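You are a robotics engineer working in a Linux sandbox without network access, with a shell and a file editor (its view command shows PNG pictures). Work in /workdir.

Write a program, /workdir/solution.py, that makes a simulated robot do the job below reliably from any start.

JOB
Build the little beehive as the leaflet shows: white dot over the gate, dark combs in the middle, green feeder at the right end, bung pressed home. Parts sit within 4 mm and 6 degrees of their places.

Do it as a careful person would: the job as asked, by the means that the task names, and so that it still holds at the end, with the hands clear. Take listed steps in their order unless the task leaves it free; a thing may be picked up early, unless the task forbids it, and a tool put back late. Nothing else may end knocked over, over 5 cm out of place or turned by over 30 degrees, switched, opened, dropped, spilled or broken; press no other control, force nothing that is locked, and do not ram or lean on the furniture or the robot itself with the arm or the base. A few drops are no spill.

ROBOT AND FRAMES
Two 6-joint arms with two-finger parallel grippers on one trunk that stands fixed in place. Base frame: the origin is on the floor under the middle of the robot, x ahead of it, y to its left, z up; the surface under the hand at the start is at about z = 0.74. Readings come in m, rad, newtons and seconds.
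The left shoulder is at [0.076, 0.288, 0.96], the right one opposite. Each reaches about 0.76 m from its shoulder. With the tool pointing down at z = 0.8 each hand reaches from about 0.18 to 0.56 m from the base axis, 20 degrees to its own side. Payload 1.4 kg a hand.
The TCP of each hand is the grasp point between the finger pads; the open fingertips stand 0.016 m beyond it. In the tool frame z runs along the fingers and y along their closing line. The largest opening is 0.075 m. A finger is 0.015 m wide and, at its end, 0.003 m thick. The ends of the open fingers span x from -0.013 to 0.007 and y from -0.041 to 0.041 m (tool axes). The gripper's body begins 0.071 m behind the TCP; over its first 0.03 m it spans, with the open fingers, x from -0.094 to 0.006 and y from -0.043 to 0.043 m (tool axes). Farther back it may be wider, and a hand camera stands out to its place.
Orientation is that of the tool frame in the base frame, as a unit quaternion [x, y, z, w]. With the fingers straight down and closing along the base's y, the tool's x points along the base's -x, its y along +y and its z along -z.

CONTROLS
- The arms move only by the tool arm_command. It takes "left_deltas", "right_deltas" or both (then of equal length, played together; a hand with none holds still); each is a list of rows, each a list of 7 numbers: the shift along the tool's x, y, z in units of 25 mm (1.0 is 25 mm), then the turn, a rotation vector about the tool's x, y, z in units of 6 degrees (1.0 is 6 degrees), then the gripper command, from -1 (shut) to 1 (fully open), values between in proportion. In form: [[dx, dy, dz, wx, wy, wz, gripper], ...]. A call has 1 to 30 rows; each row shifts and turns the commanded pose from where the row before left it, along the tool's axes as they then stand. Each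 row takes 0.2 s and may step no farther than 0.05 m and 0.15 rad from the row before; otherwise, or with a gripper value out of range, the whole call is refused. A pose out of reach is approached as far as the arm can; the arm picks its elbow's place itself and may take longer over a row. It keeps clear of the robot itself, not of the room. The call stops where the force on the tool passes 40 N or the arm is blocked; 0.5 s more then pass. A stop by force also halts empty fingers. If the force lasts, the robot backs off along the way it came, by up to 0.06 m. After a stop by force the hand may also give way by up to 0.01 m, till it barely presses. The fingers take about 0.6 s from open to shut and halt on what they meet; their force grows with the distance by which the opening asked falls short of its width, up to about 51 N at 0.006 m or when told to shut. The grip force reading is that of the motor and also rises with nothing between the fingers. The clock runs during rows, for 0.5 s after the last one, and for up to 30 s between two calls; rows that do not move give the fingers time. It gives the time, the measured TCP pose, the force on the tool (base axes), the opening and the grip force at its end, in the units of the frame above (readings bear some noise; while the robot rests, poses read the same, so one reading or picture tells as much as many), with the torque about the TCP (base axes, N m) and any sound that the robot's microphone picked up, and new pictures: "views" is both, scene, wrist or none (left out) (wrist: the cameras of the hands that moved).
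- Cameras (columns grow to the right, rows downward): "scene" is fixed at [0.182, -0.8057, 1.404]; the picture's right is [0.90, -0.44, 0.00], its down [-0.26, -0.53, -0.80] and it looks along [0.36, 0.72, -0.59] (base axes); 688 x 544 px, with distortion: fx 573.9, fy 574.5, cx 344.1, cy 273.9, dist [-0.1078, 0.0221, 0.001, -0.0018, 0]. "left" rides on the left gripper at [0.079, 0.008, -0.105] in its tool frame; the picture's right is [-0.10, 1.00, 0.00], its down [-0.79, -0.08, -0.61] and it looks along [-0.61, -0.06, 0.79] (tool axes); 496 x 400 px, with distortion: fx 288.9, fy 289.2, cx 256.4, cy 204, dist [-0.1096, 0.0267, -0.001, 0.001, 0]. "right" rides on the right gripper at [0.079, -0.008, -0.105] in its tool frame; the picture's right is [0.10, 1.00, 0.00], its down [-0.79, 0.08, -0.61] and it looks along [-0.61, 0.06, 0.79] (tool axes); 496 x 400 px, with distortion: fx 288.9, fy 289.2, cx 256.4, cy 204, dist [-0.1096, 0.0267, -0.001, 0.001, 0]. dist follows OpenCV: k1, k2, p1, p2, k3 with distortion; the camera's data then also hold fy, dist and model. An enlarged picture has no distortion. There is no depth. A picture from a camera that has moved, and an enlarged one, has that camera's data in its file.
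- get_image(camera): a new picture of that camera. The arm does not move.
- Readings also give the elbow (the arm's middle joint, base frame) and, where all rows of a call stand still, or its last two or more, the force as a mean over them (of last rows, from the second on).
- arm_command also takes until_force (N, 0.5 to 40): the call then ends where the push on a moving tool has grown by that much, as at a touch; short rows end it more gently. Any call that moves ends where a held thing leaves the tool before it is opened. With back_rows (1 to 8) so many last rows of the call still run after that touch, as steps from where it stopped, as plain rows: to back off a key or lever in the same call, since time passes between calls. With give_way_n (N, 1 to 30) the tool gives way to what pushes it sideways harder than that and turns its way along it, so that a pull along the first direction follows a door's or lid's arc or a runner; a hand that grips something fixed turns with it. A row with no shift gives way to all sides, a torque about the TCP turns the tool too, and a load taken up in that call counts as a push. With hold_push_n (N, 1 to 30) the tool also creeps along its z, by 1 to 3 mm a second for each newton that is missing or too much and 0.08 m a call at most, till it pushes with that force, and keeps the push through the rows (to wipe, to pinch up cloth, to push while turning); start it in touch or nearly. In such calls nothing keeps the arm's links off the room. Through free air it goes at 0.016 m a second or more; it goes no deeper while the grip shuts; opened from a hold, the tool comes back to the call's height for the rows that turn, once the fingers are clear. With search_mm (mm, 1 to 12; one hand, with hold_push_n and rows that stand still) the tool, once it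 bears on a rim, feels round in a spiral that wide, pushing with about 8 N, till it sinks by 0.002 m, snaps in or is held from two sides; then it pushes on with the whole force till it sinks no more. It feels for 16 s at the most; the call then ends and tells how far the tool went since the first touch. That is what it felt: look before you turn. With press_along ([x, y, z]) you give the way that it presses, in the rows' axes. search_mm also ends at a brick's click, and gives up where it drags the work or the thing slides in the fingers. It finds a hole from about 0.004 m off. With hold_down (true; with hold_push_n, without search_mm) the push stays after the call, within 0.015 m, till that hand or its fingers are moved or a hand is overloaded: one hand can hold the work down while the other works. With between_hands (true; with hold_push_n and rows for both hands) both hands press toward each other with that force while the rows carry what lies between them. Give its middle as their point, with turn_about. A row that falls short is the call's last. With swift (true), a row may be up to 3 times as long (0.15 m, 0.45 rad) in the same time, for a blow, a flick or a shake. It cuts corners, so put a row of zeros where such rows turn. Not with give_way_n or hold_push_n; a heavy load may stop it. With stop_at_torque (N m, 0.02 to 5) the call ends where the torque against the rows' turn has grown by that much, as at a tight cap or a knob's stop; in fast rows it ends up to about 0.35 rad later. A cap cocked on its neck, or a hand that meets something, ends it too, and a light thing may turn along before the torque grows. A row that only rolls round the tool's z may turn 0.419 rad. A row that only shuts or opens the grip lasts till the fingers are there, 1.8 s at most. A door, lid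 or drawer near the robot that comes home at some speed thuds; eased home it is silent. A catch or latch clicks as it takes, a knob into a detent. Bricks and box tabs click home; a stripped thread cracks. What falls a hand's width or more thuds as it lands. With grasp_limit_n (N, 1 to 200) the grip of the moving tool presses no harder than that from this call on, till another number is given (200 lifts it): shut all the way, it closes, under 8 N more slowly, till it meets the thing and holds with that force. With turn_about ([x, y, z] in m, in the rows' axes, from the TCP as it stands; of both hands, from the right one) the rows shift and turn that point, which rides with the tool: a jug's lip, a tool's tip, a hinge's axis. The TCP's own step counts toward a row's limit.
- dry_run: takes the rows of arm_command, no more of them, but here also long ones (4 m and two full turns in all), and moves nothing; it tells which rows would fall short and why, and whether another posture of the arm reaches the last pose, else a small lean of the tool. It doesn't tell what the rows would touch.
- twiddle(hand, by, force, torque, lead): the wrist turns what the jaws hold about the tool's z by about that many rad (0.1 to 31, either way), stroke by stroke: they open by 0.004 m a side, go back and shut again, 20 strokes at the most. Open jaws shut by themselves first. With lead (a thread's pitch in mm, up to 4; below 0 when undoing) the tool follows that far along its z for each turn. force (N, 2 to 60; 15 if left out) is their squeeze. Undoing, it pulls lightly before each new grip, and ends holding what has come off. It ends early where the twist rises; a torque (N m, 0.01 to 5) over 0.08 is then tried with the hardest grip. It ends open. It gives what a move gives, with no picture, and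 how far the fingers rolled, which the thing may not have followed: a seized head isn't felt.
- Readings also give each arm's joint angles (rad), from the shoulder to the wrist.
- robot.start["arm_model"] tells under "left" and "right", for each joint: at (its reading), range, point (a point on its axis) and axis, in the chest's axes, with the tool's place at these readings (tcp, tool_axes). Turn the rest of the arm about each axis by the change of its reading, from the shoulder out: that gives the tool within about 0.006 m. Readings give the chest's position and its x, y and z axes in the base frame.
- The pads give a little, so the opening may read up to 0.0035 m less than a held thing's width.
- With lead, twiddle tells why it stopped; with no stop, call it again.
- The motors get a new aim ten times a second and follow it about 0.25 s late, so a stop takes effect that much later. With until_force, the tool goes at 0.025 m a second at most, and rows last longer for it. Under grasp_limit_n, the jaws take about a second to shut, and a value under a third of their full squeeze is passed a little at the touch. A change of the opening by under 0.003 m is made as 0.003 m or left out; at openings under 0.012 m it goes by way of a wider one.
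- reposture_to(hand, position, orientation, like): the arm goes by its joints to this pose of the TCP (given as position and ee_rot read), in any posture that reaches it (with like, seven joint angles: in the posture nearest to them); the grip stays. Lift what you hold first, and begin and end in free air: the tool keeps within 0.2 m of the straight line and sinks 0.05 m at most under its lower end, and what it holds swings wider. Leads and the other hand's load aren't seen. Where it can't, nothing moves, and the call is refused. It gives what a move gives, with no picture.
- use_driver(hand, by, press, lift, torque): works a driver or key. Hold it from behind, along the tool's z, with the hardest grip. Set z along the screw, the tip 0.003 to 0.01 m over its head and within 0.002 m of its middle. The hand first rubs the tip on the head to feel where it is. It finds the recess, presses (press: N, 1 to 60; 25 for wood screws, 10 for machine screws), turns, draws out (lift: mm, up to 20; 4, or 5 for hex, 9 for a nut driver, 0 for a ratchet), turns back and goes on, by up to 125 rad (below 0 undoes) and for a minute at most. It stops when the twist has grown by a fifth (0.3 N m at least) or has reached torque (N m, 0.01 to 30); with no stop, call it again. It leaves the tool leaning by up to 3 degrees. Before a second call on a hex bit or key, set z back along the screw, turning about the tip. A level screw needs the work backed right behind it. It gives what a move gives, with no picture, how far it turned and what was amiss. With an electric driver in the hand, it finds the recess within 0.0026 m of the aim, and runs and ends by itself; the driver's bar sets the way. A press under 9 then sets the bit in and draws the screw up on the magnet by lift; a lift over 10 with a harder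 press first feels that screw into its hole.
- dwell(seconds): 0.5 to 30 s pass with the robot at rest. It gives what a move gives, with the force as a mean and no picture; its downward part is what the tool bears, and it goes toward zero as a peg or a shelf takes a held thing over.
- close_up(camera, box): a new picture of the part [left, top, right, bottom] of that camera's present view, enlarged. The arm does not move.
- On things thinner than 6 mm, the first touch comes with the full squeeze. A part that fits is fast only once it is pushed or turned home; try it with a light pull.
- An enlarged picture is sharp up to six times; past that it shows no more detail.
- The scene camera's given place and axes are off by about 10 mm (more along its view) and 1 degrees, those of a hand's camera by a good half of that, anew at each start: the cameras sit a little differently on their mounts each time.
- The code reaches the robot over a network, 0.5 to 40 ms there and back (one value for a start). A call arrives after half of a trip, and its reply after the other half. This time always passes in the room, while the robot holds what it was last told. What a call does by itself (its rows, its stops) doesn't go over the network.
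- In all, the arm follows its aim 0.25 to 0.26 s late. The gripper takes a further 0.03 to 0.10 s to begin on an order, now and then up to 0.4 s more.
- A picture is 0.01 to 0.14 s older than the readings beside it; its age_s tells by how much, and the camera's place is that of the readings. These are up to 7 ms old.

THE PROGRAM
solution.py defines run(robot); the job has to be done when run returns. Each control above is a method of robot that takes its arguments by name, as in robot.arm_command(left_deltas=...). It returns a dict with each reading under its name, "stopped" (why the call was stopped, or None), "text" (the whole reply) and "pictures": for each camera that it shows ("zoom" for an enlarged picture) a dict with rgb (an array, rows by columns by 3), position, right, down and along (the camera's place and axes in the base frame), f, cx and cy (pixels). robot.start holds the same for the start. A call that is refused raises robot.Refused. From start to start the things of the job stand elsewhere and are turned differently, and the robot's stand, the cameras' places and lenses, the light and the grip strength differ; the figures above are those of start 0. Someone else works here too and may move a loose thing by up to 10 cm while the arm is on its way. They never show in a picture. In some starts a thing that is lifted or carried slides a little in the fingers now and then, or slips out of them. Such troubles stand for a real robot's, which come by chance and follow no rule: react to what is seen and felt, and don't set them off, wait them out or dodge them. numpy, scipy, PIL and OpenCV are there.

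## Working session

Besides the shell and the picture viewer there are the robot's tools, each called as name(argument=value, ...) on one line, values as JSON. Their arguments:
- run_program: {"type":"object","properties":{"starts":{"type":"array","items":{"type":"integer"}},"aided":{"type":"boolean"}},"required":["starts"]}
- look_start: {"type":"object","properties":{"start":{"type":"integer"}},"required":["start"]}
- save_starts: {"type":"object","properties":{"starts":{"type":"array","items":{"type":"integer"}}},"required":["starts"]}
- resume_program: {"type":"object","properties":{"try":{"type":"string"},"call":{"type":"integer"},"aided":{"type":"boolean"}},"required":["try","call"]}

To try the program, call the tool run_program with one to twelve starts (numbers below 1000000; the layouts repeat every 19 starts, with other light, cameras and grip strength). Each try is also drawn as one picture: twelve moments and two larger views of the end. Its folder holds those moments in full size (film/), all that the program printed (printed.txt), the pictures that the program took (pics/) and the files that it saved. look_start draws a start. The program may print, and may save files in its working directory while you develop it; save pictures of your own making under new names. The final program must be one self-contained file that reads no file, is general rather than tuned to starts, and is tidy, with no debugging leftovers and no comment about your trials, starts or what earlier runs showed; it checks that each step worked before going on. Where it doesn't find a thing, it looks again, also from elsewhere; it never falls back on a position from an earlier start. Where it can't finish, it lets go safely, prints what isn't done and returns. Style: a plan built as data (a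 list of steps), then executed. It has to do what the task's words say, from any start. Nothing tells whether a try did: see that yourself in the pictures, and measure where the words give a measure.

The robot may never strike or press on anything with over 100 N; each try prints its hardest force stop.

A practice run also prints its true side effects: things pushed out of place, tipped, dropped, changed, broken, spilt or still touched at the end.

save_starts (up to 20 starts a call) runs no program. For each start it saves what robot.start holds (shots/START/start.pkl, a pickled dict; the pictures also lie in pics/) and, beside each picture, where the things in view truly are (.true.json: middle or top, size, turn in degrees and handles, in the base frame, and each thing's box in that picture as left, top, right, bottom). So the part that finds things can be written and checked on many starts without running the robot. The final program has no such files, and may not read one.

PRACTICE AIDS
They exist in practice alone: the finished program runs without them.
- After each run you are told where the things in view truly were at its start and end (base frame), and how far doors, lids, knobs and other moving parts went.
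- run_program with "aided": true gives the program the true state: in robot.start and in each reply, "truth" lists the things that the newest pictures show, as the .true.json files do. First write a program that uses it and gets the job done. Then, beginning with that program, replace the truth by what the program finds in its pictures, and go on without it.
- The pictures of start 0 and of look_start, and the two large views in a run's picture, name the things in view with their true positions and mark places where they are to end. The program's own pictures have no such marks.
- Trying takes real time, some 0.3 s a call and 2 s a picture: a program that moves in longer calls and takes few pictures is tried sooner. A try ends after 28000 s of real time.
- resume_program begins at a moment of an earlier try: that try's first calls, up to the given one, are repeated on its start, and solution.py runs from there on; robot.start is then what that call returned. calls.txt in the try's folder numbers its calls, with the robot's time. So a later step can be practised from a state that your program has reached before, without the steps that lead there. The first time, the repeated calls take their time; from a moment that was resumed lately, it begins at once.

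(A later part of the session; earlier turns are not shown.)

```bash
cd /workdir/dev; wc -l s*.py; cat s1_kin.py s4_arm.py
```

```text
   172 s1_kin.py
   176 s2_shape.py
   376 s3_see.py
   310 s4_arm.py
   127 s5_find.py
   450 s6_plan.py
   282 s7_cell.py
   405 s8_job.py
     7 sh.py
    14 sheet.py
    16 st.py
  2335 total
import contextlib
import math

import cv2
import numpy as np
from scipy.spatial.transform import Rotation

# ---------------------------------------------------------------- geometry

UP = np.array([0.0, 0.0, 1.0])


def rot(v):
    return cv2.Rodrigues(np.asarray(v, float).reshape(3, 1))[0]


def rotvec(R):
    return Rotation.from_matrix(R).as_rotvec()


def rx(a):
    return rot([a, 0, 0])


def ry(a):
    return rot([0, a, 0])


def rz(a):
    return rot([0, 0, a])


def pose(p=(0, 0, 0), R=None):
    T = np.eye(4)
    T[:3, 3] = p
    if R is not None:
        T[:3, :3] = R
    return T


def flat(x, y, z, yaw):
    return pose((x, y, z), rz(yaw))


def inv(T):
    R = T[:3, :3].T
    return pose(-R @ T[:3, 3], R)


def apply(T, P):
    return np.asarray(P, float) @ T[:3, :3].T + T[:3, 3]


def shifted(T, d):
    return pose(T[:3, 3] + np.asarray(d, float), T[:3, :3])


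def yaw_of(T):
    return math.atan2(T[1, 0] - T[0, 1], T[0, 0] + T[1, 1])


def tilt_of(T):
    return math.acos(min(1.0, max(-1.0, T[2, 2])))


def wrap(a, period=2 * math.pi):
    return (a + period / 2) % period - period / 2


def unit(v):
    v = np.asarray(v, float)
    return v / (np.linalg.norm(v, axis=-1, keepdims=True) + 1e-12)


def gap(A, B):
    """Distance and angle between two poses."""
    return np.linalg.norm(A[:3, 3] - B[:3, 3]), np.linalg.norm(rotvec(A[:3, :3].T @ B[:3, :3]))


def nudge(d):
    return pose(d[:3], rot(d[3:]))


def twist(A, B):
    """The shift and turn, in the axes of one pose, that lead to another."""
    D = inv(A) @ B
    return np.r_[D[:3, 3], rotvec(D[:3, :3])]


def adjoint(T):
    R = T[:3, :3]
    return np.block([[R, np.cross(T[:3, 3], R.T).T], [0 * R, R]])


def blend(A, B, t):
    R = A[:3, :3] @ rot(t * rotvec(A[:3, :3].T @ B[:3, :3]))
    return pose(A[:3, 3] + t * (B[:3, 3] - A[:3, 3]), R)


# ---------------------------------------------------------------- arm kinematics

SIDE = {"left": 1.0, "right": -1.0}
OTHER = {"left": "right", "right": "left"}
UPPER, FORE, BEND, WRIST, HIP = 0.264, 0.2523, 0.24, 0.0744, 0.02
LIMBS = ((UPPER, 42, 0), (FORE, 38, 25), (WRIST, 35, 45))
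TCP = np.array([0.044, 0.0, 0.1658])
LOW = np.array([-2.5, -1.53, 0.24, -1.535, -1.535, -2.059])
HIGH = np.array([2.5, 2.05, 3.05, 1.535, 1.535, 2.059])


def shoulder(hand):
    return np.array([0.06, 0.3 * SIDE[hand], 0.96])


def joints_of(hand, angles):
    """The six moving joints, with the same signs for both arms."""
    s, q = -SIDE[hand], angles
    return np.array([s * q[0], q[1], q[3], q[4], s * (q[5] - math.pi / 2), s * q[6]])


def chain(hand, q):
    """For joint angles (..., 6): the tool pose, and a point on each joint's axis with the axis itself."""
    q = np.asarray(q, float)
    c, s = np.cos(q)[..., None], np.sin(q)[..., None]
    out = c[..., 0, :] * [1, 0, 0] + s[..., 0, :] * [0, 1, 0]
    across = np.cross(UP, out)
    points = [shoulder(hand) + 0 * out, shoulder(hand) + HIP * out]
    for length, a in ((UPPER, q[..., 1:2]), (FORE, q[..., 1:2] + q[..., 2:3] - BEND), (WRIST, q[..., 1:4].sum(-1)[..., None])):
        along = np.sin(a) * out + np.cos(a) * UP
        points.append(points[-1] + length * along)
    hinge = np.cross(across, along)
    y, z = c[..., 4, :] * across + s[..., 4, :] * along, c[..., 4, :] * along - s[..., 4, :] * across
    T = np.zeros(q.shape[:-1] + (4, 4))
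    T[..., :3, :3] = np.stack([c[..., 5, :] * hinge + s[..., 5, :] * y, c[..., 5, :] * y - s[..., 5, :] * hinge, z], -1)
    T[..., :3, 3], T[..., 3, 3] = points[-1] + T[..., :3, :3] @ TCP, 1.0
    return T, np.stack(points + points[-1:], -2), np.stack([UP + 0 * out, across, across, across, hinge, z], -2)


def fk(hand, q):
    return chain(hand, q)[0]


def jacobian(hand, q):
    T, points, axes = chain(hand, q)
    return np.vstack([np.cross(axes, T[:3, 3] - points).T, axes.T])


def ik(hand, T, offset=0.0):
    """Joint readings for tool poses (..., 4, 4), and their least margin to a limit in rad."""
    R = T[..., :3, :3]
    w = T[..., :3, 3] - R @ TCP - shoulder(hand)
    q0 = np.arctan2(w[..., 1], w[..., 0])
    c, s = np.cos(q0)[..., None], np.sin(q0)[..., None]
    out, across, up = c * R[..., 0, :] + s * R[..., 1, :], c * R[..., 1, :] - s * R[..., 0, :], R[..., 2, :]
    pitch = np.arctan2(out[..., 2], up[..., 2]) % (2 * math.pi)
    q4 = -np.arcsin(np.clip(across[..., 2], -1, 1))
    q5 = np.arctan2(across[..., 0], across[..., 1])
    r = np.hypot(w[..., 0], w[..., 1]) - HIP - WRIST * np.sin(pitch)
    z = w[..., 2] - WRIST * np.cos(pitch)
    cosine = (r * r + z * z - UPPER ** 2 - FORE ** 2) / (2 * UPPER * FORE)
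    bend = np.arccos(np.clip(cosine, -1, 1))
    q1 = np.arctan2(r, z) - np.arctan2(FORE * np.sin(bend), UPPER + FORE * np.cos(bend))
    q = np.stack([q0, q1, bend + BEND, pitch - q1 - bend - BEND, q4, q5], -1) - offset
    margin = np.minimum(q - LOW, HIGH - q)
    reserve = UPPER + FORE - np.hypot(r, z) - 0.003  # an arm that is nearly straight cannot be steered
    margin[..., 2] = np.minimum(HIGH[2] - q[..., 2], np.minimum(8 * reserve, 30 * reserve))
    return q, margin.min(-1)


def tool_axes(heading, lean=0.0, side=0.0):
    """Fingers down and leaning towards the heading; the camera trails behind."""
    return rz(heading) @ ry(math.pi - lean) @ rx(side)
from s3_see import *  #dev
import itertools

# ---------------------------------------------------------------- arms

OPEN = 0.075
CHOICES = np.array(list(itertools.product((0.0, 1.0), repeat=6)))
STIFFNESS = np.array([80.0, 80, 80, 10, 10, 10])
FLEX = 0.16  # how far the links give under a load, as a share of what the motors give
MASSES = ((1.4, 2), (1.2, 3), (0.4, 4), (0.9, 6))  # of each link, and how many joints bear it
LANDING = np.array([0.0010, 0.0025, 0.0025, 0.0022, 0.002, 0.002])


class Mishap(Exception):
    """Something did not go as expected; the step is looked at anew."""


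class Astray(Mishap):
    def __init__(self, part):
        super().__init__(f"the {part.name} is not where it was")
        self.part = part


def read_pose(reading, side):
    return pose(reading[side + "_position"], Rotation.from_quat(reading[side + "_ee_rot"]).as_matrix())


def camera_pose(picture):
    axes = np.c_[picture["right"], picture["down"], picture["along"]]
    return pose(picture["position"], Rotation.from_matrix(axes).as_matrix())


def miss_of(T, goal):
    """The shift and turn, in the room's axes, that would take a pose to the goal."""
    return np.r_[goal[:3, 3] - T[:3, 3], rotvec(goal[:3, :3] @ T[:3, :3].T)]


class Servo:
    """Learns by how much the aims of an arm's joints must lead them, and where the commanded pose really is.

    State: per joint a bias, a dry friction, a friction that grows with the torque and a passing error;
    then the shift and turn of the commanded pose, and the weight in the hand.
    """
    PASSING, OFFSET, LOAD = slice(18, 24), slice(24, 30), 30

    def __init__(self, side, q):
        self.side = side
        self.x = np.r_[0, 2, -3, 0, 0, 0, 5, 6, 12, 8, 10.5, 11, 0, 140, 40, 60, 80, 0, np.zeros(13)] / 1000
        self.P = np.diag(np.r_[1.5, [4] * 5, 1.5, 3, 3, 3, 2, 2, 0, [35] * 4, 0, np.zeros(13)] ** 2) / 1e6
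        self.restart(q)

    def forget(self, where, sigma):
        self.x[where] = self.P[where] = self.P[:, where] = 0.0
        self.P[where, where] = np.diag(np.square(sigma)) if np.ndim(sigma) else sigma ** 2

    def restart(self, q):
        """The commanded pose is the measured one."""
        self.forget(self.OFFSET, [0.0015] * 3 + [0.004] * 3)
        self.command, self.sense = fk(self.side, q), np.zeros(6)
        self.pivot = pose(self.command[:3, 3])

    def bear(self, weight):
        self.forget(self.LOAD, 0.25 * weight)
        self.x[self.LOAD] = weight

    def offset(self):
        return self.pivot @ nudge(self.x[self.OFFSET]) @ inv(self.pivot)

    def aim(self):
        return ik(self.side, self.offset() @ self.command)[0]

    def rows(self, aim):
        """The steps of the commanded pose that lead to this aim."""
        goal = inv(self.offset()) @ fk(self.side, aim)
        length, angle = gap(self.command, goal)
        parts = int(max(length / 0.048, angle / 0.145)) + 1
        stops, self.command = [blend(self.command, goal, k / parts) for k in range(parts + 1)], goal
        return [twist(a, b) for a, b in zip(stops, stops[1:])]

    def terms(self, q, lever):
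        """The lead per unit of each state; `lever` is the lead per newton in the hand."""
        T, points, axes = chain(self.side, q)
        middles = [*(points[1:4] + points[2:5]) / 2, apply(T, (-0.044, 0, -0.1))]
        torque = sum(9.81 * mass * np.cross(axes, middle - points)[:, 2] * (np.arange(6) < joints)
                     for middle, (mass, joints) in zip(middles, MASSES))
        strain = np.abs(torque / STIFFNESS + self.x[self.LOAD] * lever)
        return np.c_[np.eye(6), np.diag(self.sense), np.diag(self.sense * strain), np.eye(6), np.zeros((6, 6)), lever]

    def pass_by(self, change):
        keep = np.ones(len(self.x))
        keep[self.PASSING] = np.exp(-np.abs(change) / 0.15 - np.linalg.norm(change) / 1.0)
        self.x, self.P = self.x * keep, self.P * keep * keep[:, None] + np.diag((1 - keep ** 2) * 0.003 ** 2)

    def learn(self, aim, q, lever, moved):
        H = self.terms(q, lever)
        surprise, J = (aim - q - H @ self.x)[moved], jacobian(self.side, aim)
        back = np.linalg.solve(J.T @ J + 1e-5 * np.eye(6), J.T)
        H[:, self.OFFSET] = -back @ adjoint(inv(pose(fk(self.side, aim)[:3, 3])) @ self.pivot)
        H, loose = H[moved], 0.0007 * back[moved, :3]
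        S = H @ self.P @ H.T + loose @ loose.T + 0.0022 ** 2 * np.eye(len(H))
        S += np.diag(np.maximum(surprise ** 2 / 4 - np.diag(S), 0))
        K = np.linalg.solve(S, H @ self.P).T
        self.x, self.P = self.x + K @ surprise, self.P - K @ S @ K.T


class Arm(Body):
    """A hand at its true pose; it learns how far its readings are off."""

    def __init__(self, side, robot, belief, on_reply):
        mount = inv(read_pose(robot.start, side)) @ camera_pose(robot.start["pictures"][side])
        super().__init__(side)
        self.side, self.robot, self.belief, self.on_reply = side, robot, belief, on_reply
        self.error = np.zeros(18)  # joint offsets; shift and tilt of the shoulder; a passing error of the hand
        self.camera = Body(side + " camera", None, mount, self)
        self.fingers = [Body("finger", finger_shape(sign), None, self) for sign in (-1, 1)]
        self.limbs = [Body("limb", link_shape(*size)) for size in LIMBS]
        self.q, self.held = joints_of(side, robot.start[side + "_joint angles"]), None
        self.servo, self.flex = Servo(side, self.q), np.zeros(6)
        usual = ik(side, pose(shoulder(side) + [0.35, 0, -0.1], tool_axes(0)))[0]
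        mix = np.eye(18)
        mix[6:9, :6] = -jacobian(side, usual)[:3]
        sigma = np.r_[0.008, 0.012, 0.012, 0.055, 0.035, 0.05, [0.004] * 3, [0.007] * 3, [0.001] * 3, [0.003] * 3]
        belief.reset(self, mix @ np.diag(sigma ** 2) @ mix.T)
        self.read(robot.start)
        self.opening = self.gap
        self.calibrate(View(robot.start["pictures"][side], self.camera))

    def calibrate(self, view):
        """Finds how the camera really sits on the hand from where it shows the fingers."""
        given, cov, tried = self.camera.local, spread((5, 5, 9), 0.45), []
        for shift in itertools.product((-0.006, 0, 0.006), (-0.007, 0, 0.007), (-0.012, 0, 0.012)):
            self.camera.local = given @ pose(shift)
            share, count, _ = Fit([view], self.fingers, self.fingers, [self.camera], cov).run(56).quality()
            tried.append((share * count / (count + 20), self.camera.local[:3, 3]))
        self.camera.local = pose(max(tried, key=lambda each: each[0])[1], given[:3, :3])
        self.belief.reset(self.camera, cov)
        self.belief.absorb(self.belief.fit([view], self.fingers, self.fingers, 12))
        self.belief.fade(self.camera, np.ones(6), spread(0.4, 0.05))
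        self.shape = palm_shape(self.camera.local)

    def base(self):
        at = pose(shoulder(self.side))
        return at @ nudge(self.error[6:12]) @ inv(at)

    def pose_at(self, q):
        return self.base() @ fk(self.side, q + self.error[:6] + self.flex) @ nudge(self.error[12:])

    def joints_for(self, T):
        return ik(self.side, inv(self.base()) @ T @ inv(nudge(self.error[12:])), self.error[:6] + self.flex)

    def joints_at(self, q):
        """Points on the joints from the shoulder to the wrist."""
        return apply(self.base(), chain(self.side, q + self.error[:6])[1][..., 1:5, :])

    def link(self):
        turn = np.kron(np.eye(2), self.local[:3, :3].T)
        return np.hstack([turn @ jacobian(self.side, self.q + self.error[:6]),
                          adjoint(inv(self.local) @ pose(shoulder(self.side))), np.eye(6)])

    def correct(self, change, found):
        self.error = self.error + change
        if found is not None:
            self.error[12:] = 0
            self.error[12:] = twist(self.pose_at(self.q), found)
        self.local = self.pose_at(self.q)

    def read(self, reading):
        side, before = self.side, self.q
        q = joints_of(side, reading[side + "_joint angles"])
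        weight = np.array([7.0, 7, 7, 1, 1, 1])
        J, miss = jacobian(side, q) * weight[:, None], miss_of(fk(side, q), read_pose(reading, side)) * weight
        self.q = q + np.linalg.solve(J.T @ J + np.eye(6), J.T @ miss)
        self.gap = reading[side + "_finger_gap"]
        moved = np.linalg.norm(self.q - before)
        if moved > 0.002:
            self.servo.pass_by(self.q - before)
            keep = math.exp(-moved / 0.6)
            self.error[12:] *= keep
            self.unsettle((1 - keep ** 2) * spread(1.0, 0.2) + spread(0.2, 0.04), keep)
        self.flex = -FLEX * self.effort(self.q, self.servo.x[Servo.LOAD] * UP)
        self.local = self.pose_at(self.q)
        for finger, sign in zip(self.fingers, (-1, 1)):
            finger.local = pose((0, sign * self.gap / 2, 0))
        points, across = self.joints_at(self.q), rz(self.q[0])[:, 1]
        for limb, a, b in zip(self.limbs, points, points[1:]):
            limb.local = pose(a, np.c_[np.cross(across, unit(b - a)), across, unit(b - a)])

    def effort(self, q, force):
        """How far the aim must lead each joint to put a force on what the hand holds."""
        T, points, axes = chain(self.side, q + self.error[:6])
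        middle = T[:3, 3] if self.held is None else apply(T @ self.held.local, self.held.shape.centre)
        return np.cross(axes, middle - points) @ force / STIFFNESS

    def bodies(self):
        return [self] + self.fingers + self.limbs

    def unsettle(self, cov, keep=1.0):
        """Adds to the doubt about where the hand is just now."""
        full = np.zeros((18, 18))
        full[12:, 12:] = cov
        self.belief.fade(self, np.r_[np.ones(12), np.full(6, keep)], full)

    def send(self, aims):
        """Plays joint aims as rows."""
        fingers = np.clip(2 * self.opening / OPEN - 1, -1, 1)
        rows = [[*(d[:3] / 0.025), *(d[3:] / math.radians(6)), fingers] for aim in aims for d in self.servo.rows(aim)]
        for first in range(0, len(rows), 30):
            reply = self.reply = self.robot.arm_command(**{self.side + "_deltas": np.array(rows[first:first + 30]).tolist()})
            self.on_reply(reply)
            if reply["stopped"]:
                self.servo.restart(self.q)
                raise Mishap(reply["stopped"])

    def led(self, q, push=0.0):
        """The aim that brings the joints to these readings, and then presses down with so many newtons."""
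        lever = self.effort(q, UP)
        return np.clip(q + self.servo.terms(q, lever) @ self.servo.x - push * lever, LOW + 0.012, HIGH - 0.012)

    def learn(self, aim, moved):
        if min(aim[2], self.q[2]) > BEND + 0.2:
            self.servo.learn(aim, self.q, self.effort(self.q, UP), moved)

    def follow(self, path, learn=True):
        """Goes through joint readings, one a row, aiming ahead of each joint by its friction."""
        start, last, aims = self.q, self.q, []
        for q in path:
            self.servo.sense = np.clip(self.servo.sense + (q - last) / 0.002, -1, 1)
            aims.append(self.led(q))
            last = q
        self.send(aims + aims[-1:])
        if learn:
            self.learn(aims[-1], (np.abs(self.servo.sense) > 0.9) & (np.abs(path - start).max(0) > 0.004))

    def glide(self, goal, step=0.012, learn=True):
        """Goes straight to a pose."""
        length, angle = gap(self.T, goal)
        n = int(max(length, angle / 3) / step) + 2
        q, margin = self.joints_for(np.array([blend(self.T, goal, (k + 1) / n) for k in range(n)]))
        if margin.min() < -0.06:
            raise Mishap("out of reach")
        self.follow(q, learn)

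    def motions(self, offset):
        """How each joint moves a pose that rides on the hand."""
        J = jacobian(self.side, self.q + self.error[:6])
        J[:3] += np.cross(J[3:].T, self.T[:3, :3] @ offset[:3, 3]).T
        return J

    def settle(self, goal, within, offset=np.eye(4), tries=8, hover=0.0):
        """Brings a pose that rides on the hand to the goal, moving no more joints than is worth it.

        With `hover` it stays that far above, on the arc along which the shoulder alone will dip it to the goal.
        """
        within = np.r_[np.array(within[:3]) / 1000, np.radians(within[3:])]
        axes = np.kron(np.eye(2), rz(-yaw_of(goal)) if goal[2, 2] > 0.9 else rz(-self.q[0] + self.q[5])) / within[:, None]
        stuck, extra = np.zeros(6), np.zeros(6)
        if self.joints_for(shifted(goal, hover * UP) @ inv(offset))[1] < -0.03:
            raise Mishap("out of reach")
        for left in range(tries, -1, -1):
            J, before, shear = self.motions(offset), self.q, np.eye(6)
            if hover:
                shear[:, 2] = np.where(np.arange(6) == 2, 1.0, -J[:, 1] / J[2, 1])
            miss = axes @ (shear @ miss_of(self.T @ offset, goal) + np.r_[hover * UP, 0, 0, 0])
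            if np.abs(miss).max() < 1 or not left:
                return np.abs(miss).max()
            A = (axes @ shear @ J) * CHOICES[:, None]
            steps = np.linalg.solve(A.transpose(0, 2, 1) @ A + 400 * np.eye(6), (miss @ A)[..., None])
            cost = ((miss - (A @ steps)[..., 0]) ** 2).sum(1) + ((A * LANDING) ** 2).sum((1, 2)) + 0.02 * CHOICES.sum(1)
            step = np.clip(steps[1 + cost[1:].argmin(), :, 0], -0.1, 0.1)
            sense = np.sign(np.round(step, 6))
            extra = np.where(stuck * sense > 0, 1.5 * extra + 1.3 * LANDING, 0.0)
            self.servo.sense = np.zeros(6)
            rest = self.led(before + step)
            self.servo.sense = sense
            aim = self.led(before + step) + extra * sense
            self.send([(aim + self.servo.aim()) / 2, aim, aim, aim, rest])
            stuck = sense * ((self.q - before) * sense < 0.3 * np.abs(step))
            self.learn(aim, (sense != 0) & (stuck == 0))
            self.servo.sense = np.zeros(6)

    def ease_to(self, aim, step=0.025, back=False):
        last = self.servo.aim()
        way = list(np.linspace(last, aim, int(np.abs(aim - last).max() / step) + 3)[1:]) + [aim]
        self.send(way + (way[::-1] + [last] if back else []))

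    def dip(self, q, offset, depth):
        """Lowers a pose that rides on the hand by the shoulder alone; friction holds the other joints."""
        self.servo.sense = np.eye(6)[1]
        self.ease_to(self.led(q - depth / self.motions(offset)[2, 1] * self.servo.sense), 0.015)

    def press(self, force, q):
        """Presses down on what the hand bears on at these joint readings."""
        self.servo.sense = np.clip(-force * self.effort(q, UP) / 0.004, -1, 1)
        self.ease_to(self.led(q, force * (1 + FLEX)))

    def push(self, force, q):
        """Presses like that for a moment only."""
        self.servo.sense = np.clip(-force * self.effort(q, UP) / 0.004, -1, 1)
        aim = self.led(q, force * (1 + FLEX))
        self.ease_to(aim, max(0.04, np.abs(aim - self.servo.aim()).max() / 9), back=True)

    def relax(self, q, weight=0.0):
        """Rests at these joint readings."""
        self.servo.sense = np.zeros(6)
        self.servo.bear(weight)
        self.ease_to(self.led(q), 0.04)

    def grip(self, opening):
        self.opening = opening
        self.send([self.servo.aim()] * 3)
```

```bash
cd /workdir/dev; cat s7_cell.py
```

```text
from s6_plan import *  #dev
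from scipy.optimize import linear_sum_assignment

# ---------------------------------------------------------------- knowing where things are

FLAT = spread((1, 1, 0.3), (0.05, 0.05, 1))
FRAMES = (("comb", DARK),) * 2 + (("foundation", PINE),) * 3 + (("feeder", GREEN),)
HALF_TURN = flat(0, 0, 0, math.pi)
SURE = 4.0


class Cell:
    """The robot with all that it knows of the table."""

    def __init__(self, robot):
        self.robot, self.belief, self.kinds = robot, Belief(), make_kinds()
        self.parts, self.lost, self.heard = [], [], ""
        self.arms = {hand: Arm(hand, robot, self.belief, self.on_reply) for hand in HANDS}
        self.scene = Body("scene", None, camera_pose(robot.start["pictures"]["scene"]))
        self.belief.reset(self.scene, spread((10, 10, 18), 1.2))
        self.overview = View(robot.start["pictures"]["scene"], self.scene)
        table = [block((250, 1150), (-650, 800), (600, 1000 * TABLE_Z), TABLE)]
        stand = [block((-100, 170), (-420, 420), (800, 925), BLACK), block((-90, 0), (-45, 45), (900, 1700), BLACK)]
        wall = [block((-300, 1200), (-800, -635), (0, 1150), ANY)]
        self.room = [Body("room", Shape(solids, 0.5), np.eye(4)) for solids in (table, stand, wall)]
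        self.planner = Planner(self.arms, self.room, self.parts)
        self.parks = {hand: self.planner.parking(arm, self.scene.T[:3, 3]) for hand, arm in self.arms.items()}

    def on_reply(self, reply):
        self.heard += str(reply.get("heard") or "")
        for arm in self.arms.values():
            arm.read(reply)

    def note(self, *words):  #dev
        pass  #dev

    def part(self, name):
        return next(part for part in self.parts + self.lost if part.name == name)

    def group(self, part):
        """A part and all that rides on it."""
        return [part] + [other for other in self.parts + self.lost if part in other.line()[1:]]

    def doubt(self, part, cov):
        self.belief.fade(part, np.ones(6), cov)

    def robot_bodies(self):
        return [body for arm in self.arms.values() for body in arm.bodies()]

    def bodies(self):
        return self.parts + self.room[:1] + self.robot_bodies()

    def travel(self, arm, T, slide=False):
        q, margin = arm.joints_for(T)
        if margin < -0.02:
            raise Mishap("out of reach")
        arm.follow(self.planner.path(arm, np.clip(q, LOW + 0.02, HIGH - 0.02), slide), learn=not slide)

    def park(self, arm):
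        if not arm.held and np.abs(arm.q - self.parks[arm.side]).max() > 0.15:
            arm.follow(self.planner.path(arm, self.parks[arm.side]))

    # ------------------------------------------------------------ looking

    def picture(self, camera, box=None):
        reply = self.robot.get_image(camera=camera) if box is None else self.robot.close_up(camera=camera, box=box)
        return next(iter(reply["pictures"].values()))

    def hand_view(self, arm):
        return View(self.picture(arm.side), arm.camera)

    def scene_view(self, parts, border=0.0):
        """The scene camera's picture, enlarged round these parts."""
        around = np.vstack([apply(part.T, part.shape.corners) for part in parts])
        uv, size = self.overview.project(np.r_[around - border, around + border])[0], self.overview.size
        half = size / 2 * np.clip(((np.ptp(uv, axis=0) + 16) / size).max(), 0.17, 1.0)
        middle = np.clip((uv.min(0) + uv.max(0)) / 2, half, size - half)
        return View(self.picture("scene", [int(k) for k in np.r_[middle - half, middle + half]]), self.scene)

    def fit(self, views, shown=None, span=56):
        """Corrects what is known by these views; tells how well each part fits, leaving out those that do not."""
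        shown = list(self.parts if shown is None else shown)
        while shown:
            fit = self.belief.fit(views, shown, self.bodies(), span)
            rated = {part: fit.quality(part) for part in shown}
            bad = [part for part, (share, count, _) in rated.items()
                   if count >= 14 and share < 0.36 and fit.quality(part, creases=True)[0] < 0.55]
            self.note("fit", fit, views, rated, bad)  #dev
            if not bad:
                self.belief.absorb(fit)
                break
            fit.undo()
            shown = [part for part in shown if part not in bad]
        for part in shown:
            if part.sureness < 3 * SURE:
                self.weigh_sides(part, views)
        return {part: rated[part][2] for part in shown}

    def weigh_sides(self, part, views):
        """Compares a part's edges with those that it would show half a turn round, and keeps the likelier way."""
        ways = [part.local, part.local @ HALF_TURN]
        support = np.zeros(2)
        for k, part.local in enumerate(ways):
            for view in views:
                edges = Edges(view, part, self.bodies(), 4.0, 1500)
                if edges.count:
                    edges.match(4)
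                    found = np.minimum(1.0, 2 * (edges.score * (np.abs(edges.place) < 1.8)).max(1))
                    support[k] += 0.25 * (found - 0.45)[edges.lit].sum()
        part.sureness += support[0] - support[1]
        self.note("sides", part.name, support, part.sureness)  #dev
        part.local = ways[int(part.sureness < 0)]
        if part.sureness < 0:
            self.belief.fade(part, np.array([-1, -1, 1, -1, -1, 1]), 0.0)
            part.sureness *= -1

    @staticmethod
    def in_hand(arm, mm, deg):
        """The doubt about a held part's pose that comes from its shifting and turning between the fingers."""
        A = adjoint(inv(arm.held.local))
        return A @ spread(mm, deg) @ A.T

    def best_of(self, part, starts, cov, views):
        """Fits a part on trial from each start and leaves it where it fits best; tells how well that is."""
        group, tried = self.group(part), []
        for part.local in starts:
            trial = Belief()
            trial.reset(part, cov)
            fit = trial.fit(views, group, group + [body for body in self.bodies() if body not in group])
            share, count, _ = fit.quality(creases=True)
            tried.append(((share * count + 2) / (count + 6), part.local))
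        self.note("best of", part.name, np.array([each[0] for each in tried]) * 10, twist(starts[0], part.local))  #dev
        share, part.local = max(tried, key=lambda each: each[0])
        return share

    def slack(self, part):
        """How far a part may have shifted unnoticed."""
        if isinstance(part.parent, Arm):
            return self.in_hand(part.parent, (10, 2, 10), (3, 7, 3))
        return spread((12, 12, 0.3), (0.05, 0.05, 6)) if part.parent is None else spread((9, 9, 6), (4, 4, 6))

    def has_shifted(self, part, views, swivels=(0,)):
        """Moves a part to where it fits clearly better, if there is such a place near by."""
        start = part.local
        before = self.best_of(part, [start], 1e-3 * self.slack(part), views)
        starts = [pose(R=ry(math.radians(angle))) @ start for angle in swivels]
        if self.best_of(part, starts, self.slack(part), views) > before + 0.08:
            return True
        part.local = start
        return False

    def look(self, arm, *focus):
        """Looks with a hand and, enlarged round the parts in focus, with the scene camera."""
        views = [self.hand_view(arm)] + ([self.scene_view(focus)] if focus else [])
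        if arm.held:
            self.doubt(arm.held, self.in_hand(arm, 0.7, 0.7))
        fitting, before = self.fit(views), {part: part.local for part in focus}
        astray = [part for part in focus if part not in fitting or fitting[part] < 0.45 and self.has_shifted(part, views)]
        if not astray:
            return
        for part in astray:
            if part is arm.held and part not in fitting:
                self.has_shifted(part, views, (0, -14, 14, -28, 28, -42, 42))
            self.doubt(part, self.slack(part) * (0.1 if part in fitting or part is arm.held else 1.0))
        fitting = self.fit(views, [part for part in self.parts if part in astray or part in fitting])
        for part in astray:
            if part not in fitting:
                part.local = before[part]
                raise Astray([each for each in part.line() if each in self.parts and each not in fitting][-1])

    # ------------------------------------------------------------ searching

    def expect(self, name, parent=None, place=(0, 0, 0)):
        """Adds a part that is still to be found."""
        part = Part(name, self.kinds[name], pose(place))
        part.parent, part.near = parent, (MIDDLE, REACH)
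        self.lost.append(part)
        self.belief.reset(part, spread((1.5, 1.5, 0.5), (0.5, 0.5, 1)))
        return part

    def lose(self, part):
        """Counts a part, with all that rides on it, as not where it was."""
        if part.parent not in self.arms.values():
            part.haunts.append((part.parent, part.local))
        part.attach(None)
        part.near, group = (part.T[:2, 3], np.full(2, 0.25)), self.group(part)
        self.lost += [each for each in group if each not in self.lost]
        self.parts[:] = [each for each in self.parts if each not in group]
        part.sureness = np.inf if np.isinf(part.sureness) else 0.0

    def spot(self, part, colours):
        """Seeks a lost part in one view, where it has been and where its colours are; its edges must fit too."""
        group, last = self.group(part), part.T
        colours.explain(self.parts)
        options = [(parent, local) for parent, local in part.haunts[:-3:-1] if parent not in self.lost]
        options += [(None, T) for _, T in colours.candidates(group, pose(TABLE_Z * UP), part.kind.turns, *part.near)]
        for part.parent, part.local in options:
            score, seen = colours.score(group)
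            self.note("candidate", part, score, seen)  #dev
            if part.parent is None and (score < 0.2 or seen < 0.45):
                continue
            view = self.scene_view(group, 0.012) if colours.view.camera is self.scene else colours.view
            ways = [part.local] + [part.local @ HALF_TURN] * (part.sureness < SURE)
            share = self.best_of(part, ways, spread((9, 9, 8), (1, 1, 5)) if part.parent is None else spread(7, 6), [view])
            self.note("tried", part, colours.score(group)[0], share)  #dev
            if share > 0.45 and colours.score(group)[0] + share > (0.8 if part.name == "leaflet" or part.parent else 1.1):
                if part.parent is None:
                    eye, middle = view.camera.T[:3, 3], apply(part.T, part.shape.centre)
                    middle += (eye - middle) * (TABLE_Z + part.shape.centre[2] - middle[2]) / (eye - middle)[2]
                    part.T = flat(*middle, yaw_of(part.T)) @ pose(-part.shape.centre)
                self.belief.reset(part, spread((30, 30, 0.3), (0.05, 0.05, 5)) if part.parent is None else spread(4, 3))
                self.lost[:] = [each for each in self.lost if each not in group]
                self.parts += group
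                self.name_frames([each for each in group if each.name == "frame"], colours)
                self.fit([view], group, 14)
                return
        part.parent, part.local = None, last

    def name_frames(self, frames, colours):
        """Tells the frames in the rack apart by the colours of their top bars."""
        bar = np.c_[np.zeros(21), np.linspace(-0.05, 0.05, 21), np.full(21, 0.097)]
        suit = [[colours.like[stuff, colours.lookup(apply(frame.T, bar))[0]].mean() for _, stuff in FRAMES] for frame in frames]
        for k, sort in zip(*linear_sum_assignment(np.reshape(suit, (-1, len(FRAMES))), maximize=True)):
            frames[k].name = FRAMES[sort][0]
            frames[k].kind = self.kinds[frames[k].name]
            frames[k].shape = frames[k].kind.shape
        self.note("frames", [frame.name for frame in frames], np.array(suit) * 10) if frames else 0  #dev

    def study(self, view):
        """Corrects what is known by a view, and seeks the lost parts in it."""
        self.fit([view])
        roots = [part for part in self.lost if part.parent is None]
        if roots:
            colours = Colours(view, self.robot_bodies() + self.room[1:2])
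            for part in roots:
                self.spot(part, colours)

    def look_out(self, hand, azimuth, reach, lean):
        """Takes a hand high over the table and studies what it sees from there."""
        arm, azimuth = self.arms[hand], SIDE[hand] * math.radians(azimuth)
        at = shoulder(hand) + [reach * math.cos(azimuth), reach * math.sin(azimuth), 0.03]
        self.park(self.arms[OTHER[hand]])
        self.travel(arm, pose(at, tool_axes(1.3 * azimuth, math.radians(lean))))
        self.study(self.hand_view(arm))

    def unknown(self):
        return self.lost + [part for part in self.parts if part.sureness < SURE]

    def search(self):
        """Looks from above and then from ever more places, till all parts are found and known the right way round."""
        if not self.unknown():
            return
        for arm in self.arms.values():
            self.park(arm)
        self.study(View(self.picture("scene"), self.scene))
        places = [(hand, azimuth, reach, lean) for hand in HANDS for azimuth in (35, 10, -20, -45)
                  for reach, lean in ((0.38, 20), (0.28, 0)) if not self.arms[hand].held]

        def aside(hand, azimuth, reach, lean):
            aim = shoulder(hand) + (reach + 0.03 + 0.007 * lean) * rz(SIDE[hand] * math.radians(azimuth))[:, 0]
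            return np.linalg.norm(aim[:2] - self.unknown()[0].line()[-1].T[:2, 3])

        while self.unknown() and places:
            places.sort(key=lambda place: aside(*place))
            with contextlib.suppress(Mishap):
                self.look_out(*places.pop(0))

    def survey(self):
        """Finds all the things, and learns how far off the readings of both arms are."""
        for name in ("leaflet", "box", "roof", "rack", "floor", "crown board", "gate block", "bung"):
            self.expect(name, place=(*MIDDLE, TABLE_Z))
        for x in RACK_SLOTS:
            self.expect("frame", self.part("rack"), (x / 1000, 0, 0.009))
        self.expect("gate", self.part("gate block"), (0, 0, 0.006))
        for arm in self.arms.values():
            self.park(arm)
        self.overview = View(self.picture("scene"), self.scene)
        self.study(self.overview)
        for hand in HANDS:
            for azimuth in (10, -20, -45):
                with contextlib.suppress(Mishap):
                    self.look_out(hand, azimuth, 0.38, 20)
```

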